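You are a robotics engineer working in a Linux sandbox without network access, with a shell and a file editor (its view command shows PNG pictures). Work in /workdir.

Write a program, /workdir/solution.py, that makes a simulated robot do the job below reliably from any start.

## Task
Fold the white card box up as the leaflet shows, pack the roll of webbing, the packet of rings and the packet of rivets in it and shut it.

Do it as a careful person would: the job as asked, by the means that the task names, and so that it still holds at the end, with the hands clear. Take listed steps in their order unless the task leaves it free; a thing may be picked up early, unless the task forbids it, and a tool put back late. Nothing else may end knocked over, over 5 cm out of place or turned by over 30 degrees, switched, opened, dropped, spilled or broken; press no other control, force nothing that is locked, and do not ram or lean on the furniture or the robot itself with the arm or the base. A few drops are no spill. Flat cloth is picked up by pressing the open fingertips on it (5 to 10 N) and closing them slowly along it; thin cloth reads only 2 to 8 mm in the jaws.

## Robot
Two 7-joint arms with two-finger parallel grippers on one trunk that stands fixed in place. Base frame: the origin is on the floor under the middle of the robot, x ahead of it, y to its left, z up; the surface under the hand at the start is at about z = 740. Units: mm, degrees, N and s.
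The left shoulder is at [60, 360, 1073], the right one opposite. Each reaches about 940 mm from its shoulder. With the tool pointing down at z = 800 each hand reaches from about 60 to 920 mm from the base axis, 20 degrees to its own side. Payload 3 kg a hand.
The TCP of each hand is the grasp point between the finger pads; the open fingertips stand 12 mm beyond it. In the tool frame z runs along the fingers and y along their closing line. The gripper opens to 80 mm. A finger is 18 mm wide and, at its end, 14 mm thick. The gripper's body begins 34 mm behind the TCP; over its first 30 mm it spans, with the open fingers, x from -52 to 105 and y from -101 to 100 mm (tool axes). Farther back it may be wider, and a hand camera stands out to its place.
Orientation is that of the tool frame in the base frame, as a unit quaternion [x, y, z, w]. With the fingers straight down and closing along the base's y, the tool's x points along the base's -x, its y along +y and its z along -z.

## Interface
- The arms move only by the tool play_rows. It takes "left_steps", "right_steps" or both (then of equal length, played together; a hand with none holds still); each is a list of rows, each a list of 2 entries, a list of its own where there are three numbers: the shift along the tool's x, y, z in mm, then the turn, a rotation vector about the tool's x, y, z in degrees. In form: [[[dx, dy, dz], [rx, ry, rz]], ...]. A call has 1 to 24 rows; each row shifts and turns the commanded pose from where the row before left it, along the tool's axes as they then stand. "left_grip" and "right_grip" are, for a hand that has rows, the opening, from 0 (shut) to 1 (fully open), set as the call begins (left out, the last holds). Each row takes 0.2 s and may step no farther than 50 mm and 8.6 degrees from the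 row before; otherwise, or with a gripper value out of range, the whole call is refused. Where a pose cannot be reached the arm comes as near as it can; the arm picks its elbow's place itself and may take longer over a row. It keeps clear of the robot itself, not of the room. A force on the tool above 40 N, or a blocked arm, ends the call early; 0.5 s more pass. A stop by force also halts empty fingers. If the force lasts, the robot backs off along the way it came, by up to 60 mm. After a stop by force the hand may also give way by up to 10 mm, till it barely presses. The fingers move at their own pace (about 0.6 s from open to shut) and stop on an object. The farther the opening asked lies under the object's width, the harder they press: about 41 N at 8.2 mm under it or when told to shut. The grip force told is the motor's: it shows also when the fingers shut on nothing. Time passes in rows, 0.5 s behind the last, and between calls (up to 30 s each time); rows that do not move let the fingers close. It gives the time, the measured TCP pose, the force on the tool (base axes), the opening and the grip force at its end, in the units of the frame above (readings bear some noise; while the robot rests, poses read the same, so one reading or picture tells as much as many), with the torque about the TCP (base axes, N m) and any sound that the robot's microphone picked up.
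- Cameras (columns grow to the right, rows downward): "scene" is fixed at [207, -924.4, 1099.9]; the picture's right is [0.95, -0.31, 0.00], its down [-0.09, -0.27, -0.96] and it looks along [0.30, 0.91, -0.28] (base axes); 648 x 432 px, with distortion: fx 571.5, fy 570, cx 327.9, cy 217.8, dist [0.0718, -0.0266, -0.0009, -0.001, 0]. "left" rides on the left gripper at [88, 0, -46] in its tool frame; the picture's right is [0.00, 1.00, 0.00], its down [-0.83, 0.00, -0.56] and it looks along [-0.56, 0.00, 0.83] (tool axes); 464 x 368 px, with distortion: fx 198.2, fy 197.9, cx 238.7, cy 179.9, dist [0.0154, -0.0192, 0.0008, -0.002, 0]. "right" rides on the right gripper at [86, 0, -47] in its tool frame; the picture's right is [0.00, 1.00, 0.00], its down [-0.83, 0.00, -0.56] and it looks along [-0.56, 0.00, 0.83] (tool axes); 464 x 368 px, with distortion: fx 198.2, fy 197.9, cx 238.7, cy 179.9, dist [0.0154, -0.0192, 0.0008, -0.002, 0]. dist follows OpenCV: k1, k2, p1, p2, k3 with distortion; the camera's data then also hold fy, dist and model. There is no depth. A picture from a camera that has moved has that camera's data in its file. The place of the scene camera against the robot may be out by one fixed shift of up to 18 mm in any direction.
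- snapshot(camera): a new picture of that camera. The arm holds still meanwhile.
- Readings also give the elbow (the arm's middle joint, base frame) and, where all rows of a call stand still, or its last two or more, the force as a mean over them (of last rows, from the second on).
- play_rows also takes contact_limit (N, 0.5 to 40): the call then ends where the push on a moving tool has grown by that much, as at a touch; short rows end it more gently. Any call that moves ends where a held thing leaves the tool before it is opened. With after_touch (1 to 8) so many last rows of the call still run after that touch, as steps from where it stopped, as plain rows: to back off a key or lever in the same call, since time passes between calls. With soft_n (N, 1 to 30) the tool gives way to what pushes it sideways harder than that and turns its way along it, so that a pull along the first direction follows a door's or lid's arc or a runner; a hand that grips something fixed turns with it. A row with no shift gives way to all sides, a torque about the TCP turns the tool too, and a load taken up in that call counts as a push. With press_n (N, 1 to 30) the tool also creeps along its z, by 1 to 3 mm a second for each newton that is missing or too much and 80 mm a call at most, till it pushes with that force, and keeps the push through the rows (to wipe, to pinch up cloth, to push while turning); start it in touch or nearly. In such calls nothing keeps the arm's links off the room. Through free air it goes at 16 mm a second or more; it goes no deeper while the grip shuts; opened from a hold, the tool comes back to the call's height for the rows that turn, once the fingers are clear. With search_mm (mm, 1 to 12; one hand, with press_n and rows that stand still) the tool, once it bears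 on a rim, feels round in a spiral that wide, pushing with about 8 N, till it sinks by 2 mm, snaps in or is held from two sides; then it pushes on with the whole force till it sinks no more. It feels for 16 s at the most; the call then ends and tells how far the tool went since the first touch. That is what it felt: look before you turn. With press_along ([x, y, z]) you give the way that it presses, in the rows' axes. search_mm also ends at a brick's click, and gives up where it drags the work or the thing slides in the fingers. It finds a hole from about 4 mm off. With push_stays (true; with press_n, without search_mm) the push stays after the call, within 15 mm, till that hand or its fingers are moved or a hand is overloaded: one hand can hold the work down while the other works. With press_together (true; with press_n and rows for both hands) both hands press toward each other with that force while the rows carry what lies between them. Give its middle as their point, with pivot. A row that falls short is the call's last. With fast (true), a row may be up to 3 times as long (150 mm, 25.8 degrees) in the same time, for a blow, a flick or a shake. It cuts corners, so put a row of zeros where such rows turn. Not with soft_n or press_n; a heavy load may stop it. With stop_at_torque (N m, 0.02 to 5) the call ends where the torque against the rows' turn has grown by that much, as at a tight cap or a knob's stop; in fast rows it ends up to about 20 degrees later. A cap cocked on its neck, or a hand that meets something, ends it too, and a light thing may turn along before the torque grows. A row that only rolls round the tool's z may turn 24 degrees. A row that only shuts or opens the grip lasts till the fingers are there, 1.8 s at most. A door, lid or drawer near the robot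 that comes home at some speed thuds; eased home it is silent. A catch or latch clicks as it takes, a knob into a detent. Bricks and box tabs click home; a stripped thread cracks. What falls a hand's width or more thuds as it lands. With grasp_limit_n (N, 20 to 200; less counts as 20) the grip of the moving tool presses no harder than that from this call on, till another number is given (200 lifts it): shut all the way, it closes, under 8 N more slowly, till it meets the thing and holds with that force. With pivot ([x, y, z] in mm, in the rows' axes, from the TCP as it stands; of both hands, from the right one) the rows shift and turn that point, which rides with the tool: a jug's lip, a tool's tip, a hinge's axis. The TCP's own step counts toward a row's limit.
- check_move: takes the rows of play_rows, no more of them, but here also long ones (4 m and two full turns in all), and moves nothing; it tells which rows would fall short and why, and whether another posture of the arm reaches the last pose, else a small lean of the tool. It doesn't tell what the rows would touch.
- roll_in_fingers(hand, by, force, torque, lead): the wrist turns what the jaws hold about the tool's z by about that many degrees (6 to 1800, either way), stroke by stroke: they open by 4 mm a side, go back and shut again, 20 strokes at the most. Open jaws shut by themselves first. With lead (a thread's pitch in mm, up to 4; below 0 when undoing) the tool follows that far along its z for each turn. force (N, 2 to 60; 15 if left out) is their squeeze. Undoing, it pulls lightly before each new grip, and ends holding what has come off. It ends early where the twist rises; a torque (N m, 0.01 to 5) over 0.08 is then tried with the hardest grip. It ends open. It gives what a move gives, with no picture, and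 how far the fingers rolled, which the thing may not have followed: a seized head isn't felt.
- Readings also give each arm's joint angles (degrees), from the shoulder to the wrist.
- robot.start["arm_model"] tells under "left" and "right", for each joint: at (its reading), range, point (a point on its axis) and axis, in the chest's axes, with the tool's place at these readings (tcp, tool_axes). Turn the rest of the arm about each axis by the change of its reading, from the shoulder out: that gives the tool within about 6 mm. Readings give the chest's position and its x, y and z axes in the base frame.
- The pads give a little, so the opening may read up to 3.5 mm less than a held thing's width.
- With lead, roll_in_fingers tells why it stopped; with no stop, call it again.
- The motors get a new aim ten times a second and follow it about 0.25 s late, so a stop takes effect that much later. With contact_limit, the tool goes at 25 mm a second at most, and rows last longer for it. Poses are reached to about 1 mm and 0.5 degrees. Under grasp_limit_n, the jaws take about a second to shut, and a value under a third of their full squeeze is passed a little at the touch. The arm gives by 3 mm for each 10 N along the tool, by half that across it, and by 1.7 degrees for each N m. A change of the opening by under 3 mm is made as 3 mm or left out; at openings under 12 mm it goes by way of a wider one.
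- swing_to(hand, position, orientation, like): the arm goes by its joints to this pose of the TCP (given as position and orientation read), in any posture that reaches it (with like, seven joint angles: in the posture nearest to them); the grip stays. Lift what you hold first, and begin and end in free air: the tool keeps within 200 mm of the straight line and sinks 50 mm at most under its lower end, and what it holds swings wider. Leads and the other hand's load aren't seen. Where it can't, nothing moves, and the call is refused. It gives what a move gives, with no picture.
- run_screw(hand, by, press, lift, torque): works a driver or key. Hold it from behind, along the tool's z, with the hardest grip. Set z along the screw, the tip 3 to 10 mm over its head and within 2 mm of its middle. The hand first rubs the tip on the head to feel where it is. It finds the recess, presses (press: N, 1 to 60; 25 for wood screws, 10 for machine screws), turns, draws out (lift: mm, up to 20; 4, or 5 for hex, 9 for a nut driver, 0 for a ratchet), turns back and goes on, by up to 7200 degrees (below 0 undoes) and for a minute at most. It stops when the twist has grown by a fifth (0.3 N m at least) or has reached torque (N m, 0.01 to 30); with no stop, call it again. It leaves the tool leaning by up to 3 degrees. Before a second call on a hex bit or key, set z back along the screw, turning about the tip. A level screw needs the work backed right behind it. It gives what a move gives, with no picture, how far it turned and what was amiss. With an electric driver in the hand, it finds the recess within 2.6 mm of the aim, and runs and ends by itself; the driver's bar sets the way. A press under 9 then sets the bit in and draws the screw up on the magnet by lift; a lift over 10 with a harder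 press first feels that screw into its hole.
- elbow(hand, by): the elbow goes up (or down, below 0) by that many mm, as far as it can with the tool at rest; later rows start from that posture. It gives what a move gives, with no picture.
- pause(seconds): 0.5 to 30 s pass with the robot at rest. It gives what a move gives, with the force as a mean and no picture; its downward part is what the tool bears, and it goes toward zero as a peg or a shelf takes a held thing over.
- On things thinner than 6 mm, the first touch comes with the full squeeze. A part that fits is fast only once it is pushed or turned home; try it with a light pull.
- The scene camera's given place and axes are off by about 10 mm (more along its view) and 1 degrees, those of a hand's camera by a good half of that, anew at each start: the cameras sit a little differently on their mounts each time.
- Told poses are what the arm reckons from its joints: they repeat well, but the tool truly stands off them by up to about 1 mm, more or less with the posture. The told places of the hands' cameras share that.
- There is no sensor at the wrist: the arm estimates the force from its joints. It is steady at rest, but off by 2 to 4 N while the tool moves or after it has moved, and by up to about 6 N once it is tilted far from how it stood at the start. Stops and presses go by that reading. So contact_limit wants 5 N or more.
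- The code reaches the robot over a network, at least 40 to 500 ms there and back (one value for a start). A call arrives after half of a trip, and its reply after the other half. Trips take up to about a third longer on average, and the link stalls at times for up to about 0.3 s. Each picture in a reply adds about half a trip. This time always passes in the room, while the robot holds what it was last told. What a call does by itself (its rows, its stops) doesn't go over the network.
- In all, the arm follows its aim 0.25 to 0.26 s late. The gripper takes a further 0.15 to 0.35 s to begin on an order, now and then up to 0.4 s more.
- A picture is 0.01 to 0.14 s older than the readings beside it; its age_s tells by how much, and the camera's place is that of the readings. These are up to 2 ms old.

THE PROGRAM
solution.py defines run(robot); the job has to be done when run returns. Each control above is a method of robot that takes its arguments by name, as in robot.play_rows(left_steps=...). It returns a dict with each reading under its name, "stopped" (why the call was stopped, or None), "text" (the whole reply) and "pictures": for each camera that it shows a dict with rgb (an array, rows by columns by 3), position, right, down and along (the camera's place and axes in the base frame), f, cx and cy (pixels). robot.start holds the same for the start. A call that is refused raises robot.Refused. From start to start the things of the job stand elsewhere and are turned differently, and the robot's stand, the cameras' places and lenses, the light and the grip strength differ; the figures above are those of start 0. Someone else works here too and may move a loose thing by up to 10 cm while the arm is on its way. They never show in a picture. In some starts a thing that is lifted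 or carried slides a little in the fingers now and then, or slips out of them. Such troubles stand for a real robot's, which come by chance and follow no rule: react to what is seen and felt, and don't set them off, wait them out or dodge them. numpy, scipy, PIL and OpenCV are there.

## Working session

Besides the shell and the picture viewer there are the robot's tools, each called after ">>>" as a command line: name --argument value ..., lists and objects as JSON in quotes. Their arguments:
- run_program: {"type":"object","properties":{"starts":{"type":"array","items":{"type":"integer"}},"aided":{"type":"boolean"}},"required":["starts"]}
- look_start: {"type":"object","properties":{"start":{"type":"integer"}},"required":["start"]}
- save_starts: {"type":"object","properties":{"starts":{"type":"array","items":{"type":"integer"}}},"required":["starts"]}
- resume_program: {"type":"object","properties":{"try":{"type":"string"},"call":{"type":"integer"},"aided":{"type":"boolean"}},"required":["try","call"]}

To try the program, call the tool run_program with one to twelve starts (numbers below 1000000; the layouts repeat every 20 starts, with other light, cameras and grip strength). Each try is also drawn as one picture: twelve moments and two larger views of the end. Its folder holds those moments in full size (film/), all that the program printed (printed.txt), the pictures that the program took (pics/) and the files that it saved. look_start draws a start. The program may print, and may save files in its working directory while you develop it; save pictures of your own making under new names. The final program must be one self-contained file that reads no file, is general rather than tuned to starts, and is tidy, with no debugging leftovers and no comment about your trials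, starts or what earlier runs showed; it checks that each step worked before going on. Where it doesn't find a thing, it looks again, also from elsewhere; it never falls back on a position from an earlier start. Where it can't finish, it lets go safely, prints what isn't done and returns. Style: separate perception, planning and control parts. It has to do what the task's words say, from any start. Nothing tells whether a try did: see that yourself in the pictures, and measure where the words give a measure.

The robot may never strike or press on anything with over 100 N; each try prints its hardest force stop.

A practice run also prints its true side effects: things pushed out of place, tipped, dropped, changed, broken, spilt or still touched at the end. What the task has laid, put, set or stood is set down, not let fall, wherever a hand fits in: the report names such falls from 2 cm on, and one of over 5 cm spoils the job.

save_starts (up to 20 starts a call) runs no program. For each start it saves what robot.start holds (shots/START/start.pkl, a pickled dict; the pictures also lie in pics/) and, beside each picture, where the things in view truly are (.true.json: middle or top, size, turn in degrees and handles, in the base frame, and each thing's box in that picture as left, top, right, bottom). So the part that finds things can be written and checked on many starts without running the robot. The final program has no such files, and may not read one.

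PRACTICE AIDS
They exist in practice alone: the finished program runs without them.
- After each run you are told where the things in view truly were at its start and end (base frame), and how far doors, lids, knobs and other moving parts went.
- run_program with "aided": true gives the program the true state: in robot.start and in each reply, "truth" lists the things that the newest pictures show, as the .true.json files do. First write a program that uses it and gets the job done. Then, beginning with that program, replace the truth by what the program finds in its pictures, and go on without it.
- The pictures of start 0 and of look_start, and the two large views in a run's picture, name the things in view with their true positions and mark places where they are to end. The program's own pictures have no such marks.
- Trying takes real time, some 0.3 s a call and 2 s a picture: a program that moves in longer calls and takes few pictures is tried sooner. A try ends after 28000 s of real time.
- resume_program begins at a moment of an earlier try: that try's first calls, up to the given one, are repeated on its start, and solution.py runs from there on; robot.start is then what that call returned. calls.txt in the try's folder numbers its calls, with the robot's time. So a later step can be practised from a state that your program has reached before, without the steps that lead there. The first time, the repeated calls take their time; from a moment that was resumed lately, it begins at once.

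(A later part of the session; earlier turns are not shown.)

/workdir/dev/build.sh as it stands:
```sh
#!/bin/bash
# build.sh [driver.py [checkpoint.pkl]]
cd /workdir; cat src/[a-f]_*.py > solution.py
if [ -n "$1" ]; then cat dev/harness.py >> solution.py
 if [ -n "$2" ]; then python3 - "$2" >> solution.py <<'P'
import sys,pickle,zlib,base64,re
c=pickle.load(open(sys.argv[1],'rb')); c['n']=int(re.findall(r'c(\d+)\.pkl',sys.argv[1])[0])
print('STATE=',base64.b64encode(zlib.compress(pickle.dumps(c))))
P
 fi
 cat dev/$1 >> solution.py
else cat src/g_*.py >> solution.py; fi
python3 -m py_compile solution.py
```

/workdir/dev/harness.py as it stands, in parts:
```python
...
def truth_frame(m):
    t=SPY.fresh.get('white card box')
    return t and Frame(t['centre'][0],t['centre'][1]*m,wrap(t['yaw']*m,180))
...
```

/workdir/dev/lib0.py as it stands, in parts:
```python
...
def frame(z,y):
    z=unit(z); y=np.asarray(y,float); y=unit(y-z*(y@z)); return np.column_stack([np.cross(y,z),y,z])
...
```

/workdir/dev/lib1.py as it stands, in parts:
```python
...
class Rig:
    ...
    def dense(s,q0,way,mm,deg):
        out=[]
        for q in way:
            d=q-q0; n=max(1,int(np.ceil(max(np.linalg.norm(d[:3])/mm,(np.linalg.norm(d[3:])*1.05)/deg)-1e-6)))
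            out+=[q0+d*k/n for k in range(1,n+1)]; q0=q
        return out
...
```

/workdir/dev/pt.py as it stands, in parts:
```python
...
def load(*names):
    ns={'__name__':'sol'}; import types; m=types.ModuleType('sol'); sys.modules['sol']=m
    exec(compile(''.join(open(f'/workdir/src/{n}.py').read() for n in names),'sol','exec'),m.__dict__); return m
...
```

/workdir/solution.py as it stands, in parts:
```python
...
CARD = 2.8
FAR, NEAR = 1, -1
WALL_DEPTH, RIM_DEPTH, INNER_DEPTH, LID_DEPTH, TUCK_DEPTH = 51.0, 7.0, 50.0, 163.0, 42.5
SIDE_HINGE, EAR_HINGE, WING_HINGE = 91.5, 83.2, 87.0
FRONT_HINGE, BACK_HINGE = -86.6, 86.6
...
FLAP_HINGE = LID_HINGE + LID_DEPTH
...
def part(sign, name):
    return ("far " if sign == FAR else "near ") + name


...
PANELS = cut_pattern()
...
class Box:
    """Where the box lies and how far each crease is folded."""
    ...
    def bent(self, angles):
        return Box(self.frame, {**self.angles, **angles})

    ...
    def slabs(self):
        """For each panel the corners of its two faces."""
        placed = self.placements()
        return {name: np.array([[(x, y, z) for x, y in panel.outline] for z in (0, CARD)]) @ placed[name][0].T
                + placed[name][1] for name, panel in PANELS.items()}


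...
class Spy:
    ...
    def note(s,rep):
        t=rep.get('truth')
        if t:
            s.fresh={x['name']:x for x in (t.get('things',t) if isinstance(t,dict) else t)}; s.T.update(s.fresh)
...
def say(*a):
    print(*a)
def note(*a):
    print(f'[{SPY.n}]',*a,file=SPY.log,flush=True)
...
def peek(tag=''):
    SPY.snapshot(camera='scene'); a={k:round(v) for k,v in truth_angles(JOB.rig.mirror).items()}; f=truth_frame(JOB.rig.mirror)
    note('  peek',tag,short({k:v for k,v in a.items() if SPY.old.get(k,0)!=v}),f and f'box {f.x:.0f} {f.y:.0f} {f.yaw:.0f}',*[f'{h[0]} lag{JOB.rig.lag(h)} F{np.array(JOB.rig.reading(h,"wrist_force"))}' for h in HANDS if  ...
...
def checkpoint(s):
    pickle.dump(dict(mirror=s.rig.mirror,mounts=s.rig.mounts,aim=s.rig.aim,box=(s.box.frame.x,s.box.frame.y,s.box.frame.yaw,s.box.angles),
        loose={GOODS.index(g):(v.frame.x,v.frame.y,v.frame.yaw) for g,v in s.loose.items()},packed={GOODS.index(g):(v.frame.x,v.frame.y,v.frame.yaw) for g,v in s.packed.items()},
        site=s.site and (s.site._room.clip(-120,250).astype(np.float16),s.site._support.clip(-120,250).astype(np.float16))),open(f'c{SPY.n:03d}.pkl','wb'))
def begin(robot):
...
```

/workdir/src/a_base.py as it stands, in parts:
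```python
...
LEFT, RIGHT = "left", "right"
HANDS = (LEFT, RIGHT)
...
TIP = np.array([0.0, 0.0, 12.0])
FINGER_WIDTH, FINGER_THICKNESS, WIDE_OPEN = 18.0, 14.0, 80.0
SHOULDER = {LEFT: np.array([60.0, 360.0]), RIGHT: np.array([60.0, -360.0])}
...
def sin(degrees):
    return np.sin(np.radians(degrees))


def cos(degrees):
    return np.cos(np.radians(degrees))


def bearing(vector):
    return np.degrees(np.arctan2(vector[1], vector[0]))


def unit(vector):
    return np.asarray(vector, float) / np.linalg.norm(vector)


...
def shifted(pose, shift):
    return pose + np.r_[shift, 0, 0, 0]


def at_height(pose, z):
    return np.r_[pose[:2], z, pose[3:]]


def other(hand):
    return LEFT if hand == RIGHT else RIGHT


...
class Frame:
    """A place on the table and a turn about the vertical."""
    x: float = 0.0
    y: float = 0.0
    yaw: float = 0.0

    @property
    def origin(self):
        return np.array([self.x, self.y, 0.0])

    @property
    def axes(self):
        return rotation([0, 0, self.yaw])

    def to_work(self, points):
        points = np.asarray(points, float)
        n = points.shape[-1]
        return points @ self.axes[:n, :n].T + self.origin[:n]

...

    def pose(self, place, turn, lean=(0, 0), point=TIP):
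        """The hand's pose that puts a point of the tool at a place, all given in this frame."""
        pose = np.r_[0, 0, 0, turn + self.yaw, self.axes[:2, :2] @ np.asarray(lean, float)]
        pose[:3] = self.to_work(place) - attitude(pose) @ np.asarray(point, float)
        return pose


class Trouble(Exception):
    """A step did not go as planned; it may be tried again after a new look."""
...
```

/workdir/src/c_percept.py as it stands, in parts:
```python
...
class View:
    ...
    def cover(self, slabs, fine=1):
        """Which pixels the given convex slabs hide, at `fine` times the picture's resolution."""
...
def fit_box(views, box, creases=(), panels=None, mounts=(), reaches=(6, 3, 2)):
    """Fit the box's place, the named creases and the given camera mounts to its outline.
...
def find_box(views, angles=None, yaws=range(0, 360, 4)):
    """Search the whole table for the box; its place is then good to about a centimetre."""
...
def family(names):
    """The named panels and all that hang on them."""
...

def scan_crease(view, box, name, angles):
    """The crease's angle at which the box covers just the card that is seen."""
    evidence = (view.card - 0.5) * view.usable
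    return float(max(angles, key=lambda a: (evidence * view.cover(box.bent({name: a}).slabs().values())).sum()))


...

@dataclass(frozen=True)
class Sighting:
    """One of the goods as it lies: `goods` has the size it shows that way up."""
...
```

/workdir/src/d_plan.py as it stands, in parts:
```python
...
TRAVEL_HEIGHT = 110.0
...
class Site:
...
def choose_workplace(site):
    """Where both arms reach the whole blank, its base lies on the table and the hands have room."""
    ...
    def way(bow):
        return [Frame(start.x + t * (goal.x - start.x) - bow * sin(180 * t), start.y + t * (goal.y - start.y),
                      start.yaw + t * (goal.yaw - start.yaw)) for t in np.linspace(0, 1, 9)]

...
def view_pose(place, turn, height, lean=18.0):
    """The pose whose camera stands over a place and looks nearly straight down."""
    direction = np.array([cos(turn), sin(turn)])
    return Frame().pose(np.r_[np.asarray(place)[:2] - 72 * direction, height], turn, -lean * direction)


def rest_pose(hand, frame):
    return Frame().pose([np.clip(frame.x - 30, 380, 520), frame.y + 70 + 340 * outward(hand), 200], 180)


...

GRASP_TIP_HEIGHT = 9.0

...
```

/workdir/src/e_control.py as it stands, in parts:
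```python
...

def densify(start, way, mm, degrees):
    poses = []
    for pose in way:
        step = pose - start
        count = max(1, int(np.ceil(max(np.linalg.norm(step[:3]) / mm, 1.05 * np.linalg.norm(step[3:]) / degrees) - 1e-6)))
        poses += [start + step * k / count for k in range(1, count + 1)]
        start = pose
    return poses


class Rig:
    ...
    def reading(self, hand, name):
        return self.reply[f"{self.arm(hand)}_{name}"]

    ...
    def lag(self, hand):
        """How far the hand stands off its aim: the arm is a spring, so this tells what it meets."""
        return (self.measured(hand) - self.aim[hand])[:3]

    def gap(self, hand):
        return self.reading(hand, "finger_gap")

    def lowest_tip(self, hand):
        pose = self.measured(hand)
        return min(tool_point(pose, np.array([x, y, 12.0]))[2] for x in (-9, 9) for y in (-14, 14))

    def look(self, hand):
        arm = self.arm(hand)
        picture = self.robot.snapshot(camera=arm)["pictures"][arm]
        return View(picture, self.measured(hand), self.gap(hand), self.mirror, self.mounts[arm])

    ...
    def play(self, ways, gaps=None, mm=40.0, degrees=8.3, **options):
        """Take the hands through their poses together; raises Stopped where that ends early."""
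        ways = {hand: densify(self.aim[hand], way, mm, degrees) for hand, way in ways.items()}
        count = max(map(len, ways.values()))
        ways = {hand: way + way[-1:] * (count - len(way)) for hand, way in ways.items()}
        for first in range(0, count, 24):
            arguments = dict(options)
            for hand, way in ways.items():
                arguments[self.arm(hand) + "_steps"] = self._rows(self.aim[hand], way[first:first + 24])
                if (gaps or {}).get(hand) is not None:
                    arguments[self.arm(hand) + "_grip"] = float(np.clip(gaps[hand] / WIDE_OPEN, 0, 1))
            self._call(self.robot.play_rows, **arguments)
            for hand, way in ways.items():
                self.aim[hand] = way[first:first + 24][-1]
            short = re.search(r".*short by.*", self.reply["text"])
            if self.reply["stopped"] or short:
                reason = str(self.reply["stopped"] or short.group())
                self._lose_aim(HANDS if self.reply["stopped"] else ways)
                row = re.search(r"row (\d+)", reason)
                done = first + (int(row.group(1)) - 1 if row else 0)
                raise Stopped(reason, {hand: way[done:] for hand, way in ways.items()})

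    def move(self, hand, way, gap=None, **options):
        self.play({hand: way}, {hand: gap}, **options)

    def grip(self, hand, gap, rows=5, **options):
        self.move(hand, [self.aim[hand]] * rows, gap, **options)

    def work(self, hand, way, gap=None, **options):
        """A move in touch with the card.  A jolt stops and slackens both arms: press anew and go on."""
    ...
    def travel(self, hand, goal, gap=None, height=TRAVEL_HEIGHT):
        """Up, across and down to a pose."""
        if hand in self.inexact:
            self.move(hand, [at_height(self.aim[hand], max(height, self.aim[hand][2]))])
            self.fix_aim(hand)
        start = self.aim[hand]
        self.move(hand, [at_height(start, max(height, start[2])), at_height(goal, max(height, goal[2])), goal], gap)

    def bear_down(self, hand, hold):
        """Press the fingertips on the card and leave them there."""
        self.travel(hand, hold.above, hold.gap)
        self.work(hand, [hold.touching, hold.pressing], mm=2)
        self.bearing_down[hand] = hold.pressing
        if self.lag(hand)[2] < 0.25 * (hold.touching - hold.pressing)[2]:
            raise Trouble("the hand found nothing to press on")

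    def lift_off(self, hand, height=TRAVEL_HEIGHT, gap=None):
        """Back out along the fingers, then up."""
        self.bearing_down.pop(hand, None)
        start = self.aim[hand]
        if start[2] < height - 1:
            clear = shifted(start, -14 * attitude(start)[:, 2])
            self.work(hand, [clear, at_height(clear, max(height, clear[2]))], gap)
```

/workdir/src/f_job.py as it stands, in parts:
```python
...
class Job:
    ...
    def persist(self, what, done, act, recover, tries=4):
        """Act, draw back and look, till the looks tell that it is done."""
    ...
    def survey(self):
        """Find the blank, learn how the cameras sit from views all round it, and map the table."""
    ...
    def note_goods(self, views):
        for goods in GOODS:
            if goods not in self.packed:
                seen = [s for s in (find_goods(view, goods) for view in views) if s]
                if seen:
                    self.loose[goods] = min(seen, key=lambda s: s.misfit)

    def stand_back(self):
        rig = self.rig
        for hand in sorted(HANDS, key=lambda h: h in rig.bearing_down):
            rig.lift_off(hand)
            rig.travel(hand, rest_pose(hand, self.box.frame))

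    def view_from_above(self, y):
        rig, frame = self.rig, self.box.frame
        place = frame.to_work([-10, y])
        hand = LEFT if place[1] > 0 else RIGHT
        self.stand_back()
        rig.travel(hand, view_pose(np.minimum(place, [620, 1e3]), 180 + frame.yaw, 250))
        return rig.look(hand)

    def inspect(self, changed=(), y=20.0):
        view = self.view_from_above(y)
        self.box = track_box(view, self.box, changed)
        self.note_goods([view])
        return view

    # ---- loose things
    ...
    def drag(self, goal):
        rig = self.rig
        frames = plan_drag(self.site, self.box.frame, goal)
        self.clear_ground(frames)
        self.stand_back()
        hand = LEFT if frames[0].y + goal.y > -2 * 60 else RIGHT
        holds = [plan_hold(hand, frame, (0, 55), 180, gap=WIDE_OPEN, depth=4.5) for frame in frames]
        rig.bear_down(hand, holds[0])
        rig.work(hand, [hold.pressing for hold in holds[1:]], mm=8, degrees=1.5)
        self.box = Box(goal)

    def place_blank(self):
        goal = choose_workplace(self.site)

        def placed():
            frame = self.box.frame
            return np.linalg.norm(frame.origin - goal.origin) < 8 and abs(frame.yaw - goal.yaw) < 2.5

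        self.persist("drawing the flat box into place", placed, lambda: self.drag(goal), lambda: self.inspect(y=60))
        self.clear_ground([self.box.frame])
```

```bash
cd /workdir; python3 - <<'P'
import re
def sub(f,a,b):
    s=open(f).read(); assert s.count(a)==1,(f,a,s.count(a)); open(f,'w').write(s.replace(a,b))
A='src/a_base.py'
sub(A,'''    """A place on the table and a turn about the vertical."""
    x: float = 0.0
    y: float = 0.0
    yaw: float = 0.0

    @property
    def origin(self):
        return np.array([self.x, self.y, 0.0])
''','''    """A place on or over the table and a turn about the vertical."""
    x: float = 0.0
    y: float = 0.0
    yaw: float = 0.0
    z: float = 0.0

    @property
    def origin(self):
        return np.array([self.x, self.y, self.z])
''')
sub(A,'''    def pose(self, place, turn''','''    def carry(self, inner):
        """A frame that is given within this one, in work coordinates."""
        x, y, z = self.to_work(inner.origin)
        return Frame(x, y, self.yaw + inner.yaw, z)

    def pose(self, place, turn''')
sub(A,'''def bearing(vector):''','''def heading(degrees):
    return np.array([cos(degrees), sin(degrees)])


def bearing(vector):''')

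E='src/e_control.py'
sub(E,'''def densify(start, way, mm, degrees):
    poses = []
    for pose in way:
        step = pose - start
        count = max(1, int(np.ceil(max(np.linalg.norm(step[:3]) / mm, 1.05 * np.linalg.norm(step[3:]) / degrees) - 1e-6)))
        poses += [start + step * k / count for k in range(1, count + 1)]
        start = pose
    return poses
''','''def densify(ways, mm, degrees):
    """Cut ways of equal length, each beginning where its hand stands, into short steps that keep pace."""
    moments = np.swapaxes(ways, 0, 1)
    poses = []
    for start, step in zip(moments, np.diff(moments, axis=0)):
        size = max(np.linalg.norm(step[:, :3], axis=1).max() / mm, 1.05 * np.linalg.norm(step[:, 3:], axis=1).max() / degrees)
        count = max(1, int(np.ceil(size - 1e-6)))
        poses += [start + step * k / count for k in range(1, count + 1)]
    return np.swapaxes(poses, 0, 1)
''')
sub(E,'''        ways = {hand: densify(self.aim[hand], way, mm, degrees) for hand, way in ways.items()}
        count = max(map(len, ways.values()))
        ways = {hand: way + way[-1:] * (count - len(way)) for hand, way in ways.items()}
        for first in range(0, count, 24):
''','''        dense = densify([[self.aim[hand], *way] for hand, way in ways.items()], mm, degrees)
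        ways = dict(zip(ways, dense))
        for first in range(0, dense.shape[1], 24):
''')
P
cat > src/d_plan2.tmp <<'P'


# ======================================================================================
# Planning: the folds
# ======================================================================================
# Card springs back to some 0.6 of the angle that it was bent to, so each crease is bent far over.

@dataclass(frozen=True)
class Crease:
    """How a flat panel is raised.  `hinge` lies in the box's frame, with x out over the panel."""
    name: str
    hand: str
    hinge: Frame
    depth: float
    holder: Prop
    bite_turn: float = -90.0
    bite_to: float = 57.0
    stroke_at: float = 0.0
    stroke_lean: float = 0.0
    peak: float = 0.0
    rest: tuple = (0.0, 0.0)


def lateral_crease(sign, name, hinge, depth, holder_y, stroke_at, peak, rest):
    """A panel on the far or near side; the hands lean apart so that the forearms pass each other."""
    far = sign == FAR
    holder = Prop((-42 * sign, holder_y), 180 if far else 360, (-10 * sign, 0), brace=(1.3 * sign, 0), edge=9)
    return Crease(part(sign, name), RIGHT if far else LEFT, Frame(sign * hinge[0], hinge[1], 360 if far else 180), depth,
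                  holder, stroke_at=stroke_at, stroke_lean=-12, peak=peak, rest=rest)


SIDES = [lateral_crease(sign, "side", (SIDE_HINGE, -12 * sign), 51.1, 30 * sign, -38, 166, (81, 100)) for sign in (FAR, NEAR)]
WINGS = [lateral_crease(sign, "wing", (WING_HINGE, 225 - 15 * sign), 42.6, 205 + 20 * sign, -15, 165, (86, 100))
         for sign in (FAR, NEAR)]
FLAP = Crease("flap", LEFT, Frame(0, FLAP_HINGE, 90), TUCK_DEPTH, Prop((0, 165), 270), bite_turn=90, peak=148, rest=(72, 85))
INNER_WALL = Crease("inner wall", RIGHT, Frame(0, -141, 270), 53.6, Prop((0, 121), 90, (0, 10), edge=9), bite_to=68)
BITE, BITE_GIVE = 7.0, 1.2


def bite_pose(crease, hinge, reach, z):
    """The shut fingers' back toward the hinge, with its lowest edge at this reach and height."""
    return hinge.pose([reach, 0, z], crease.bite_turn, (-3, 0), [0, -FINGER_THICKNESS * sin(crease.bite_turn), TIP[2]])


def plan_bite(crease, hinge):
    """Friction on its edge lifts the flat panel while the finger aims along an arc inside that edge."""
    radius, top = crease.depth - BITE, crease.bite_to
    arc = [bite_pose(crease, hinge, *(radius * heading(a) + 0.5 * heading(a - 90) + [-BITE_GIVE, CARD / 2]))
           for a in np.arange(3, top + 1, 3)]
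    clear = crease.depth * sin(top) + 8
    return arc, [bite_pose(crease, hinge, reach, clear) for reach in (crease.depth * cos(top) + 3, crease.depth + 8)]


def plan_stroke(crease, hinge, angle, peak):
    """The fingers' side gets behind the raised panel and lays it over.  Gives the way in, over and out."""
    def pose(reach, z, lean=0.0):
        aside = crease.stroke_lean * np.clip((z - 3) / 25, 0, 1)
        return hinge.pose([reach, crease.stroke_at, z], 0, (lean, aside), [-FINGER_WIDTH / 2, 0, TIP[2]])

    depth, first = crease.depth + 0.5, np.clip(angle - 15, 25, 70)

    def height(a):
        return max(3, CARD / 2 + depth * sin(a) - np.interp(a, [25, 50, 90], [19, 16, 11]))

    way_in = [pose(depth * cos(first) + 13, z) for z in (depth + 12, height(first))]
    over = [pose(depth * cos(first) + 3, height(first))]
    over += [pose((depth - 2) * cos(a) + CARD / 2 * sin(a), height(a)) for a in np.arange(first, 90, 5)]
    over += [pose(*((depth - 11) * heading(a) + CARD / 2 * heading(a - 90) + [0, CARD / 2]), min(8, (a - 90) / 4))
             for a in [*np.arange(90, peak, 5), peak, peak, peak]]
    return way_in, over, over[-3::-3][1:5] + [pose(depth / 2, depth + 10)]


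FRONT, BACK = -1, 1
EAR_HAND = {FRONT: RIGHT, BACK: LEFT}
EAR_HOLDER = {end: Prop((0, -112 * end), 180, (4, 0), gap=WIDE_OPEN, edge=-9) for end in (FRONT, BACK)}
EAR_PEAK, EAR_REST = 160.0, (82.0, 105.0)


def ear_name(sign, end):
    return part(sign, "front ear" if end == FRONT else "back ear")


def plan_ear(frame, sign, end, peak):
    """One finger of the open hand sweeps the ear in and goes back with it as it springs.  Gives the way in and the sweep."""
    hinge = np.array([sign * (SIDE_HINGE + 1), end * EAR_HINGE])

    def pose(angle, z=13.0):
        def along(a):
            return np.array([-sign * sin(a), end * cos(a)])

        wrist = np.clip(angle, 0, 90)
        standoff = CARD / 2 + FINGER_WIDTH / 2 * cos(angle - wrist) + FINGER_THICKNESS / 2 * abs(sin(angle - wrist))
        finger = hinge + 40 * along(angle) + standoff * along(angle - 90)
        place = finger - (WIDE_OPEN + FINGER_THICKNESS) / 2 * along(wrist)
        return frame.pose([*place, z], 180 - 90 * end + sign * end * (wrist - 90))

    way_in = [shifted(pose(-30, TRAVEL_HEIGHT), frame.axes @ [0, 40 * end, 0]), pose(-30, 80), pose(-30)]
    sweep = [*np.arange(-20, 0, 10), *np.arange(0, 91, 7.5), *np.arange(100, peak, 8), peak, peak, peak,
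             *np.arange(peak - 10, 78, -8)]
    return way_in, [pose(a) for a in sweep] + [pose(78, 80)]


class FrontRoll:
    """Rolling the inner wall over the ears with one finger, the other finger staying outside the front wall."""
    GAP = 56.0
    # The opening, how far inside the wall the inner pad stands, and its height.
    PINCH = ((46, 19, 46), (36, 19.5, 43), (27, 20, 40), (21, 19.6, 37), (16, 14.6, 33), (11, 9.6, 31), (5, 7.1, 29))

    def __init__(self, inner_hinge):
        self.frame = inner_hinge.carry(Frame(INNER_WALL.hinge.y - FRONT_HINGE))

    def pose(self, place, gap, thickness=0.0):
        return self.frame.pose([place[0], 0, place[1]], -90, point=[0, gap / 2 + thickness, TIP[2]])

    @staticmethod
    def on_inner_wall(front, total, along):
        """A point on its outer face when the front wall and the inner wall stand at these angles to the table."""
        rim = front + np.interp(total - front, [0, 45, 65, 115, 140], [0, 10, 16, 18, 28])
        return (WALL_DEPTH * heading(front) + RIM_DEPTH * heading(rim) + along * heading(total)
                + CARD / 2 * heading(total - 90) + [0, CARD / 2])

    def raising(self):
        edge = WALL_DEPTH + RIM_DEPTH + INNER_DEPTH
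        places = [(edge + 10, 70), (edge + 10, 3), (edge - 3, 3)]
        places += [self.on_inner_wall(*stage) + [4.3, -14]
                   for stage in ((0, 30, 46.5), (0, 42, 46.5), (4, 56, 46.5), (14, 74, 50), (28, 92, 50))]
        return [self.pose(place, self.GAP, FINGER_THICKNESS) for place in places]

    def rolling(self):
        by_back = [self.pose(self.on_inner_wall(front, total, 37), self.GAP, FINGER_THICKNESS)
                   for front, total in ((42, 108), (53, 128), (63, 148), (70, 166), (75, 180))]
        return by_back + [self.pose(self.on_inner_wall(front, total, 24), self.GAP) for front, total in ((79, 195), (83, 210))]

    def pinching(self):
        return [(self.pose((-inside, z), max(gap, 8.5)), gap) for gap, inside, z in self.PINCH]

    def astride(self, depth):
        """The fingers on both sides of the double wall, and the palm aimed `depth` under its rim."""
        return pressing(RIGHT, self.frame.pose([-4.5, 0, 12], -90), depth)
P
python3 - <<'P'
def sub(f,a,b):
    s=open(f).read(); assert s.count(a)==1,(f,a,s.count(a)); open(f,'w').write(s.replace(a,b))
D='/workdir/src/d_plan.py'
s=open(D).read()
i=s.index('@dataclass(frozen=True)\nclass Hold:'); j=s.index('GRASP_TIP_HEIGHT = 9.0')
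s=s[:i]+'''def pressing(hand, pose, depth):
    """The aim that presses down from a pose with some 2.4 N for each millimetre of depth.

    The arm gives aslant, along the line to its shoulder; aiming the same way keeps the tips from skidding.
    """
    return shifted(pose, depth * np.r_[0.28 * unit(SHOULDER[hand] - pose[:2]), -1])


@dataclass(frozen=True)
class Prop:
    """Fingertips that hold the card down, in the box's frame; `edge` is the line across the tips that bears."""
    place: tuple
    turn: float
    lean: tuple = (0, 0)
    gap: float = 70.0
    edge: float = 0.0
    level: float = CARD
    depth: float = 7.5
    brace: tuple = (0, 0)

    def over(self, frame, height):
        return frame.pose([*self.place, self.level + height], self.turn, self.lean, TIP + [self.edge, 0, 0])

    def aim(self, hand, frame):
        return pressing(hand, shifted(self.over(frame, 0.2), frame.axes @ [*self.brace, 0]), self.depth)


DRAG_PROPS = {LEFT: Prop((0, 220), 180, gap=30, depth=4), RIGHT: Prop((0, -60), 180, gap=30, depth=4)}
'''+s[j:]
s=s.replace('direction = np.array([cos(turn), sin(turn)])','direction = heading(turn)')
s+=open('/workdir/src/d_plan2.tmp').read()
open(D,'w').write(s)
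import os; os.remove('/workdir/src/d_plan2.tmp')

E='/workdir/src/e_control.py'
sub(E,'''    def bear_down(self, hand, hold):
        """Press the fingertips on the card and leave them there."""
        self.travel(hand, hold.above, hold.gap)
        self.work(hand, [hold.touching, hold.pressing], mm=2)
        self.bearing_down[hand] = hold.pressing
        if self.lag(hand)[2] < 0.25 * (hold.touching - hold.pressing)[2]:
            raise Trouble("the hand found nothing to press on")
''','''    def bear_down(self, hand, prop, frame):
        """Press the fingertips on the card and leave them there."""
        self.travel(hand, prop.over(frame, 6), prop.gap)
        self.bearing_down[hand] = prop.aim(hand, frame)
        self.work(hand, [prop.over(frame, 0.5), self.bearing_down[hand]], mm=2)
        if not 0.25 * prop.depth < self.lag(hand)[2] < prop.depth + 5:
            raise Trouble("the fingers do not bear on the card")
''')
sub(E,'''    def gap(self, hand):''','''    def load(self, hand):
        return self.reading(hand, "wrist_force")[2]

    def gap(self, hand):''')

C='/workdir/src/c_percept.py'
s=open(C).read()
i=s.index('def scan_crease'); j=s.index('@dataclass(frozen=True)\nclass Sighting')
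s=s[:i]+'''def best_guess(view, box, guesses):
    """The one of these sets of crease angles at which the box covers just the card that is seen."""
    evidence = (view.card - 0.5) * view.usable
    return max((box.bent(guess) for guess in guesses), key=lambda bent: (evidence * view.cover(bent.slabs().values())).sum())


def track_box(view, box, guesses=({},)):
    """Follow the box from where it was last known; the creases named in the guesses are measured anew."""
    changed = list(guesses[0])
    steady = [name for name in PANELS if name not in family(changed)]
    fitted, agreed = fit_box([view], box, panels=steady, reaches=(10, 5, 3))
    if agreed < 0.5:
        found = find_box([view], box.angles, box.frame.yaw + np.arange(-48, 49, 4))
        if found:
            fitted, agreed = fit_box([view], found, panels=steady, reaches=(14, 8, 5, 3))
    if agreed < 0.5:
        raise Trouble("the box is not to be seen")
    return fit_box([view], best_guess(view, fitted, guesses), creases=changed, reaches=(4, 2))[0]


'''+s[j:]
open(C,'w').write(s)

F='/workdir/src/f_job.py'
s=open(F).read()
i=s.index('    def stand_back'); j=s.index('    def view_from_above')
s=s[:i]+'''    def stand_back(self):
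        for hand in (RIGHT, LEFT):
            self.rig.lift_off(hand)
            self.rig.travel(hand, rest_pose(hand, self.box.frame))

'''+s[j:]
s=s.replace('''    def inspect(self, changed=(), y=20.0):
        view = self.view_from_above(y)
        self.box = track_box(view, self.box, changed)
        self.note_goods([view])
        return view
''','''    def inspect(self, y=0.0, guesses=({},)):
        view = self.view_from_above(y)
        self.box = track_box(view, self.box, guesses)
        self.note_goods([view])
        return view

    def approach(self, hand, pose, gap):
        """Stop over a pose and make sure that nobody has moved the box meanwhile."""
        self.rig.travel(hand, at_height(pose, TRAVEL_HEIGHT), gap)
        seen, agreed = fit_box([self.rig.look(hand)], self.box, reaches=(6, 3))
        note('approach', round(agreed, 2), seen.frame.origin - self.box.frame.origin, round(seen.frame.yaw - self.box.frame.yaw, 1))
        if agreed < 0.3 or np.linalg.norm(seen.frame.origin - self.box.frame.origin) > 5:
            raise Trouble("the box has moved")

    def hold(self, hand, prop):
        self.approach(hand, prop.over(self.box.frame, 0), prop.gap)
        self.rig.bear_down(hand, prop, self.box.frame)
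''')
i=s.index('        hand = LEFT if frames[0].y'); j=s.index('        self.box = Box(goal)')
s=s[:i]+'''        for hand, prop in DRAG_PROPS.items():
            self.hold(hand, prop)
        rig.play({hand: [prop.aim(hand, frame) for frame in frames[1:]] for hand, prop in DRAG_PROPS.items()}, mm=8)
'''+s[j:]
s=s.replace('lambda: self.inspect(y=60))','lambda: self.inspect(60))')
s+='''
    # ---- folding

    def take_stand(self, crease, pose, gap):
        """One hand holds the card, the other comes to a pose; the hand nearer the robot goes down first."""
        if crease.hinge.x < 0:
            self.approach(crease.hand, pose, gap)
            self.rig.travel(crease.hand, pose)
            self.rig.bear_down(other(crease.hand), crease.holder, self.box.frame)
        else:
            self.hold(other(crease.hand), crease.holder)
            self.rig.travel(crease.hand, pose, gap)

    def bite(self, crease):
        """Feel for the flat panel's top and edge, and lift it by that edge.  Gives its hinge as felt."""
        rig, hand, depth = self.rig, crease.hand, crease.depth
        hinge = self.box.frame.carry(crease.hinge)

        def pose(reach, z):
            return bite_pose(crease, hinge, reach, z)

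        self.take_stand(crease, pose(depth - 18, 8), 0)
        rig.work(hand, [pose(depth - 18, 0.3)], mm=2)
        hinge = replace(hinge, z=rig.lowest_tip(hand) - CARD + 0.2)
        if abs(hinge.z) > 2.2:
            raise Trouble(f"the {crease.name} does not lie where it was seen")
        rig.move(hand, [pose(depth - 18, 7), pose(depth + 4, 7), pose(depth + 4, 2.4)], mm=10)
        z = 0.9
        for _ in range(4):
            rig.work(hand, [pose(depth + 3, z)], mm=0.5)
            clearance = rig.lowest_tip(hand) - hinge.z
            if clearance < 1.0:
                break
            z -= min(0.6, clearance - 0.7)
        rig.work(hand, [pose(depth - BITE, (z + 0.8) / 2)], mm=1.5)
        resisted = (rig.lag(hand) @ hinge.axes)[0]
        note(f'bite {crease.name} dz {hinge.z:.2f} z {z:.1f} clear {clearance:.1f} then {rig.lowest_tip(hand) - hinge.z:.1f} resisted {resisted:.1f}')
        if not 1.5 < resisted < BITE + 3:
            raise Trouble(f"the fingers did not meet the edge of the {crease.name}")
        hinge = hinge.carry(Frame(resisted - BITE + BITE_GIVE))
        arc, away = plan_bite(crease, hinge)
        rig.work(hand, arc)
        left = rig.lag(hand) @ hinge.axes @ [cos(crease.bite_to), 0, sin(crease.bite_to)]
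        note(f'   left {left:.1f}')
        rig.work(hand, away, mm=10)
        if left < 1.5:
            raise Trouble(f"the {crease.name} slipped off the finger")
        return hinge

    def stroke(self, crease, peak):
        rig, hand, angle = self.rig, crease.hand, self.box.angle(crease.name)
        hinge = self.bite(crease) if angle < 20 else self.box.frame.carry(crease.hinge)
        way_in, over, way_out = plan_stroke(crease, hinge, angle, peak)
        if angle >= 20:
            self.take_stand(crease, way_in[0], 0)
        rig.move(hand, way_in)
        rig.work(hand, over)
        peek('peak')
        rig.work(hand, way_out)

    def fold(self, crease):
        name, (least, most) = crease.name, crease.rest
        peaks = []

        def act():
            angle = self.box.angle(name)
            peaks.append(min(peaks[-1] + least + 2 - angle, 172) if peaks and angle > least - 15 else crease.peak)
            self.stroke(crease, peaks[-1])

        ears = family([name])[1:]
        guesses = [{name: a, **{ear: min(0, 150 - 2 * a) for ear in ears}} for a in range(0, 104, 3)]
        self.persist(f"folding the {name}", lambda: self.box.angle(name) >= least, act,
                     lambda: self.inspect(np.clip(crease.hinge.y, 0, 230), guesses))

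    def sweep_ears(self, end):
        rig, hand = self.rig, EAR_HAND[end]
        self.hold(other(hand), EAR_HOLDER[end])
        for sign in (FAR, NEAR):
            if self.box.angle(ear_name(sign, end)) < EAR_REST[0]:
                way_in, sweep = plan_ear(self.box.frame, sign, end, EAR_PEAK)
                rig.travel(hand, way_in[0], WIDE_OPEN)
                rig.move(hand, way_in[1:])
                rig.work(hand, sweep, mm=25)
                self.box = self.box.bent({ear_name(sign, end): 88})

    def fold_ears(self, end):
        names = [ear_name(sign, end) for sign in (FAR, NEAR)]
        self.persist("turning the ears in", lambda: min(map(self.box.angle, names)) >= EAR_REST[0],
                     lambda: self.sweep_ears(end), lambda: self.inspect(0))

    def latch(self, roll):
        """The palm presses the rim down, then the fingers pinch the tabs over their slots."""
        rig, depth = self.rig, 9.0
        rig.grip(RIGHT, 15, rows=3)
        rig.work(RIGHT, [roll.astride(0)], mm=4)
        for force in (29, 33, 35):
            rig.work(RIGHT, [roll.astride(depth)], 13, mm=2)
            while rig.load(RIGHT) < force and depth < 18 and rig.clicks < 2:
                depth += np.clip((force + 1 - rig.load(RIGHT)) / 2.8, 0.7, 3)
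                rig.work(RIGHT, [roll.astride(depth)], mm=1)
            peek(f'pressed {depth:.1f} gap {rig.gap(RIGHT)} clicks {rig.clicks}')
            rig.work(RIGHT, [roll.astride(depth)] * 4, 7)
            peek(f'pinched gap {rig.gap(RIGHT)} clicks {rig.clicks}')
            if rig.clicks >= 2:
                break
        rig.work(RIGHT, [roll.astride(-2)], 13, mm=4)

    def roll_front(self):
        rig = self.rig
        rig.clicks = 0
        roll = FrontRoll(self.bite(INNER_WALL))
        raising = roll.raising()
        rig.move(RIGHT, raising[:1], roll.GAP)
        rig.move(RIGHT, raising[1:2])
        try:
            rig.work(RIGHT, raising[2:], mm=4)
            rig.work(RIGHT, roll.rolling(), mm=4)
            peek('rolled')
            for pose, gap in roll.pinching():
                rig.work(RIGHT, [(rig.aim[RIGHT] + pose) / 2, pose, pose], gap)
                peek(f'gap {gap} {rig.gap(RIGHT)}')
            self.latch(roll)
        finally:
            rig.grip(RIGHT, WIDE_OPEN)

    def fold_front(self):
        names = ("front wall", "rim", "inner wall")
        guesses = [dict(zip(names, angles)) for angles in ((0, 0, 0), (0, 3, 22), (10, 8, 35), (30, 10, 50), (52, 37, 76), (90, 80, 100))]
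        self.persist("locking the front wall", lambda: self.rig.clicks >= 2 and self.box.angle("front wall") > 80,
                     self.roll_front, lambda: self.inspect(-20, guesses), tries=1)
        self.box = self.box.bent({**guesses[-1], **{crease.name: 89 for crease in SIDES}})
'''
open(F,'w').write(s)
P
cat > dev/d1.py <<'P'
def run(robot):
    j=begin(robot)
    try:
        j.survey(); checkpoint(j); f=j.box.frame
        note('found',np.array([f.x,f.y,f.yaw]),choose_workplace(j.site))
        j.place_blank()
        for c in SIDES: j.fold(c)
        for e in (FRONT,BACK): j.fold_ears(e)
        j.fold_front()
        for c in [FLAP]+WINGS: j.fold(c)
    except (GiveUp,Trouble) as e: say('END',type(e).__name__,e)
P
bash dev/build.sh d1.py; python3 -c "
import runpy; m=runpy.run_path('solution.py'); print(m['plan_stroke'](m['FLAP'],m['Frame'](),0,150)[2][0])"
```

```text
[-11.1   0.   35.6   0.    8.    0. ]
```

>>> run_program --starts '[4]' --aided true

```text
start 4: the program ran to its end; ended at 237 s after 109 calls; force stops 1, the hardest at 40 N; side effects: none; picture: runs/053_start4/film.png
truly, at the start (base frame, mm): white card box middle [475.0, 110.0, 741.0], turned 157.0 degrees; roll of webbing middle [356.0, -367.0, 750.0], turned 50.0 degrees; white card box inside top [474.0, 108.0, 743.0], turned 157.0 degrees; packet of rings middle [470.0, -269.0, 750.0], turned 89.0 degrees; packet of rivets middle [663.0, 385.0, 750.0], turned 170.0 degrees; white card box front wall middle [518.0, 213.0, 741.0], turned to -0.0 degrees (shut 90.0, open 0.0); white card box wall top middle [530.0, 240.0, 741.0], turned to -0.0 degrees (shut 90.0, open 0.0); white card box right front ear middle [411.0, 259.0, 741.0], turned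 to -0.0 degrees (shut 90.0, open 0.0); white card box inner wall middle [541.0, 266.0, 741.0], turned to -0.0 degrees (shut 90.0, open 0.0); white card box right side middle [367.0, 155.0, 741.0], turned to 0.0 degrees (shut 90.0, open 0.0); white card box left front ear middle [626.0, 168.0, 741.0], turned to -0.0 degrees (shut 90.0, open 0.0); white card box left side middle [583.0, 64.0, 741.0], turned to 0.0 degrees (shut 90.0, open 0.0); white card box back wall middle [431.0, 6.0, 741.0], turned to -0.0 degrees (shut 90.0, open 0.0); white card box right back ear middle [324.0, 52.0, 741.0], turned to 0.0 degrees (shut 90.0, open 0.0); white card box left lid wing middle [487.0, -137.0, 741.0], turned to 0.0 degrees (shut 90.0, open 0.0); white card box left back ear middle [539.0, -39.0, 741.0], turned to 0.0 degrees (shut 90.0, open 0.0)
truly, at the end (base frame, mm): white card box middle [454.0, 106.0, 742.0], turned -177.0 degrees; roll of webbing middle [356.0, -367.0, 750.0], turned 50.0 degrees; white card box inside top [454.0, 105.0, 743.0], turned -177.0 degrees; packet of rings middle [475.0, -352.0, 750.0], turned 89.0 degrees; packet of rivets middle [663.0, 385.0, 750.0], turned 170.0 degrees; white card box lid flap middle [471.0, -215.0, 742.0], turned to 0.2 degrees (shut 90.0, open 0.0); white card box back wall middle [460.0, -6.0, 742.0], turned to -0.0 degrees (shut 90.0, open 0.0); white card box left side middle [571.0, 113.0, 742.0], turned to 0.1 degrees (shut 90.0, open 0.0); white card box left back ear middle [577.0, 1.0, 742.0], turned to 0.0 degrees (shut 90.0, open 0.0); white card box right lid wing middle [359.0, -122.0, 742.0], turned to 0.2 degrees (shut 90.0, open 0.0); white card box lid middle [466.0, -113.0, 741.0], turned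 to 0.0 degrees (shut 90.0, open 0.0); white card box front wall middle [447.0, 218.0, 742.0], turned to 0.0 degrees (shut 90.0, open 0.0); white card box right side middle [337.0, 100.0, 742.0], turned to 0.1 degrees (shut 90.0, open 0.0); white card box right back ear middle [343.0, -12.0, 742.0], turned to 0.0 degrees (shut 90.0, open 0.0); white card box left front ear middle [564.0, 225.0, 742.0], turned to 0.0 degrees (shut 90.0, open 0.0); white card box left lid wing middle [573.0, -110.0, 742.0], turned to 0.2 degrees (shut 90.0, open 0.0)
truly, parts that move: white card box front wall turns from 90 (shut) to 0 (open) degrees: -0 at the start, -0 to -0 on the way, 0 at the end; white card box wall top turns from 90 (shut) to 0 (open) degrees: -0 at the start, -0 to -0 on the way, -0 at the end; white card box right front ear turns from 90 (shut) to 0 (open) degrees: -0 at the start, -0 to -0 on the way, 0 at the end; white card box inner wall turns from 90 (shut) to 0 (open) degrees: -0 at the start, -0 to -0 on the way, -0 at the end; white card box right side turns from 90 (shut) to 0 (open) degrees: 0 at the start, 0 to 0.1 on the way, 0.1 at the end; white card box left front ear turns from 90 (shut) to 0 (open) degrees: -0 at the start, -0 to -0 on the way, 0 at the end; white card box left side turns from 90 (shut) to 0 (open) degrees: 0 at the start, 0 to 0.1 on the way, 0.1 at the end; white card box back wall turns from 90 (shut) to 0 (open) degrees: -0 at the start, -0 to -0 on the way, -0 at the end
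[48] STOP ['place_blank', 'drag'] stopped in row 12 (right hand): the force on the tool passed its limit at 40 N (the readings are from after the stop); the commanded pose is
drawing the flat box into place: stopped in row 12 (right hand): the force on the tool passed its limit at 40 N (the readings are from after the stop); the commanded pose is now the measured one
END GiveUp drawing the flat box into place
```

```bash
cd /workdir; cat runs/053_start4/log.txt | cut -c1-200
```

```text
[20] found [ 475.2 -109.9   22.9] Frame(x=430, y=-105.0, yaw=-10.0, z=0.0)
[41] approach 0.87 [0.2 0.1 0. ] 0.2
[45] approach 0.95 [-0.  -0.7  0. ] -0.1
[58] inspect t=121 box 471.5 -109.3 12.6 err 0.5 -1.3 -0.4 | est  | true 
[62] approach 0.86 [0.  0.7 0. ] 0.2
[66] approach 0.95 [-0.3 -0.4  0. ] -0.1
[75] inspect t=160 box 465.7 -109.1 1.9 err 0.7 -1.1 -0.1 | est  | true 
[79] approach 0.89 [-0.   0.3  0. ] 0.2
[83] approach 0.95 [-0.4 -0.5  0. ] -0.0
[92] inspect t=200 box 458.8 -107.8 -1.6 err 0.8 -0.8 0.4 | est  | true 
[96] approach 0.86 [-0.   0.3  0. ] 0.3
[100] approach 0.95 [-0.6 -0.5  0. ] -0.1
[109] inspect t=236 box 454.7 -107.1 -3.2 err 0.7 -1.1 -0.2 | est  | true 
```

```bash
cd /workdir; cat > dev/d2.py <<'P'
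def run(robot):
    j=begin(robot); rig=j.rig; j.stand_back(); sgn=-1
    for depth,mm,lean,edge,gap in((4,8,0,0,30),(4,2,0,0,30),(7.5,2,0,0,30),(2.5,4,0,0,30),(4,8,10,9,30),(4,2,10,9,30),(7.5,4,10,9,30),(4,4,4,9,70)):
        SPY.snapshot(camera='scene'); f=truth_frame(rig.mirror)
        p=Prop((0,0),180,(-lean,0),gap=gap,depth=depth,edge=edge)
        rig.travel(RIGHT,p.over(f,6),gap,height=20); rig.move(RIGHT,[p.over(f,.5),p.aim(RIGHT,f)],mm=2); F0=np.array(rig.reading(RIGHT,'wrist_force'))
        g=replace(f,x=f.x+sgn*24)
        try: rig.move(RIGHT,[p.aim(RIGHT,g)],mm=mm)
        except Stopped: pass
        F=np.array(rig.reading(RIGHT,'wrist_force')); lag=rig.lag(RIGHT)
        rig.lift_off(RIGHT,20); SPY.snapshot(camera='scene'); h=truth_frame(rig.mirror)
        say((depth,mm,lean,gap),'want',sgn*24,'got',h.x-f.x,h.y-f.y,h.yaw-f.yaw,F0,F,lag); sgn=-sgn
P
bash dev/build.sh d2.py runs/053_start4/c109.pkl
```

```text
(no output)
```

>>> resume_program --try "053_start4" --call 109 --aided true

```text
start 4: the program ran to its end; ended at 318 s after 50 calls; force stops 1, the hardest at 40 N; side effects: none; picture: runs/054_start4/film.png
truly, at the start (base frame, mm): white card box middle [475.0, 110.0, 741.0], turned 157.0 degrees; roll of webbing middle [356.0, -367.0, 750.0], turned 50.0 degrees; white card box inside top [474.0, 108.0, 743.0], turned 157.0 degrees; packet of rings middle [470.0, -269.0, 750.0], turned 89.0 degrees; packet of rivets middle [663.0, 385.0, 750.0], turned 170.0 degrees; white card box front wall middle [518.0, 213.0, 741.0], turned to -0.0 degrees (shut 90.0, open 0.0); white card box wall top middle [530.0, 240.0, 741.0], turned to -0.0 degrees (shut 90.0, open 0.0); white card box right front ear middle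 [411.0, 259.0, 741.0], turned to -0.0 degrees (shut 90.0, open 0.0); white card box inner wall middle [541.0, 266.0, 741.0], turned to -0.0 degrees (shut 90.0, open 0.0); white card box right side middle [367.0, 155.0, 741.0], turned to 0.0 degrees (shut 90.0, open 0.0); white card box left front ear middle [626.0, 168.0, 741.0], turned to -0.0 degrees (shut 90.0, open 0.0); white card box left side middle [583.0, 64.0, 741.0], turned to 0.0 degrees (shut 90.0, open 0.0); white card box back wall middle [431.0, 6.0, 741.0], turned to -0.0 degrees (shut 90.0, open 0.0); white card box right back ear middle [324.0, 52.0, 741.0], turned to 0.0 degrees (shut 90.0, open 0.0); white card box left lid wing middle [487.0, -137.0, 741.0], turned to 0.0 degrees (shut 90.0, open 0.0); white card box left back ear middle [539.0, -39.0, 741.0], turned to 0.0 degrees (shut 90.0, open 0.0)
truly, at the end (base frame, mm): white card box middle [446.0, 103.0, 741.0], turned -176.0 degrees; roll of webbing middle [356.0, -367.0, 750.0], turned 50.0 degrees; white card box inside top [446.0, 101.0, 743.0], turned -176.0 degrees; packet of rings middle [475.0, -352.0, 750.0], turned 89.0 degrees; packet of rivets middle [663.0, 385.0, 750.0], turned 170.0 degrees; white card box left side middle [563.0, 112.0, 742.0], turned to 0.1 degrees (shut 90.0, open 0.0); white card box front wall middle [437.0, 215.0, 742.0], turned to 0.0 degrees (shut 90.0, open 0.0); white card box back wall middle [454.0, -9.0, 741.0], turned to -0.0 degrees (shut 90.0, open 0.0); white card box right side middle [329.0, 94.0, 742.0], turned to 0.2 degrees (shut 90.0, open 0.0); white card box wall top middle [435.0, 244.0, 742.0], turned to 0.0 degrees (shut 90.0, open 0.0); white card box left back ear middle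 [571.0, 0.0, 742.0], turned to 0.2 degrees (shut 90.0, open 0.0); white card box left front ear middle [554.0, 224.0, 742.0], turned to 0.0 degrees (shut 90.0, open 0.0); white card box inner wall middle [433.0, 272.0, 742.0], turned to -0.0 degrees (shut 90.0, open 0.0); white card box right back ear middle [337.0, -17.0, 742.0], turned to 0.2 degrees (shut 90.0, open 0.0); white card box right front ear middle [321.0, 207.0, 742.0], turned to 0.0 degrees (shut 90.0, open 0.0); white card box lid middle [462.0, -116.0, 741.0], turned to 0.0 degrees (shut 90.0, open 0.0)
truly, parts that move: white card box front wall turns from 90 (shut) to 0 (open) degrees: -0 at the start, -0 to -0 on the way, 0 at the end; white card box wall top turns from 90 (shut) to 0 (open) degrees: -0 at the start, -0 to -0 on the way, 0 at the end; white card box right front ear turns from 90 (shut) to 0 (open) degrees: -0 at the start, -0 to -0 on the way, 0 at the end; white card box inner wall turns from 90 (shut) to 0 (open) degrees: -0 at the start, -0 to -0 on the way, -0 at the end; white card box right side turns from 90 (shut) to 0 (open) degrees: 0 at the start, 0 to 0.2 on the way, 0.2 at the end; white card box left front ear turns from 90 (shut) to 0 (open) degrees: -0 at the start, -0 to -0 on the way, 0 at the end; white card box left side turns from 90 (shut) to 0 (open) degrees: 0 at the start, 0 to 0.1 on the way, 0.1 at the end; white card box back wall turns from 90 (shut) to 0 (open) degrees: -0 at the start, -0 to -0 on the way, -0 at the end
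(4, 8, 0, 30) want -24 got -12.0 0.0 -1.0 [-1.9  1.8  7.8] [ 2.6 -0.2  8.2] [1.4 0.1 4.2]
(4, 2, 0, 30) want 24 got 15.0 1.0 1.0 [1.4 1.9 7.4] [-4.  -0.6 10.3] [-0.5 -0.1  4.1]
(7.5, 2, 0, 30) want -24 got -19.0 0.0 -1.0 [ 0.   1.1 15.2] [ 4.6 -0.2 12.2] [3.8 0.9 7.8]
(2.5, 4, 0, 30) want 24 got 6.0 1.0 0.0 [-0.6 -0.2  2.8] [-1.4 -0.4  3. ] [0.6 0.1 2.7]
(4, 8, 10, 30) want -24 got -13.0 0.0 0.0 [-1.4  0.8  8.7] [ 3.7 -0.5  6.1] [2.2 0.1 4.4]
(4, 2, 10, 30) want 24 got 18.0 0.0 0.0 [ 0.5 -0.9  8.5] [-2.3 -1.3  7.2] [ 0.3 -0.6  4.4]
(7.5, 4, 10, 30) want -24 got -18.0 1.0 0.0 [ 1.5  1.4 16. ] [ 6.6  0.4 14. ] [ 4.6 -0.5  7.7]
(4, 4, 4, 70) want 24 got 15.0 0.0 0.0 [-1.4 -1.7  5. ] [-4.4  0.4  5.9] [ 1.3 -0.6  4.2]
```

```bash
cd /workdir; cat > dev/d2.py <<'P'
def run(robot):
    j=begin(robot); rig=j.rig; j.stand_back(); sgn=1
    for depth,mm,gap in((8,8,30),(8,4,30),(10,8,30),(10,4,30),(8,8,0),(8,16,0)):
        SPY.snapshot(camera='scene'); f=truth_frame(rig.mirror)
        P={LEFT:Prop((0,220),180,gap=gap,depth=depth),RIGHT:Prop((0,-60),180,gap=gap,depth=depth)}
        for h,p in P.items(): rig.bear_down(h,p,f)
        F0=[rig.load(h) for h in HANDS]
        fs=[Frame(f.x+sgn*30*t,f.y+sgn*40*t,f.yaw+sgn*20*t) for t in(.25,.5,.75,1)]
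        try: rig.play({h:[p.aim(h,g) for g in fs] for h,p in P.items()},mm=mm)
        except Stopped: pass
        for h in HANDS: rig.lift_off(h,20)
        SPY.snapshot(camera='scene'); h=truth_frame(rig.mirror)
        say((depth,mm,gap),'share',np.array([(h.x-f.x)/30,(h.y-f.y)/40,(h.yaw-f.yaw)/20])*sgn*100,F0); sgn=-sgn
P
bash dev/build.sh d2.py runs/053_start4/c109.pkl
```

```text
(no output)
```

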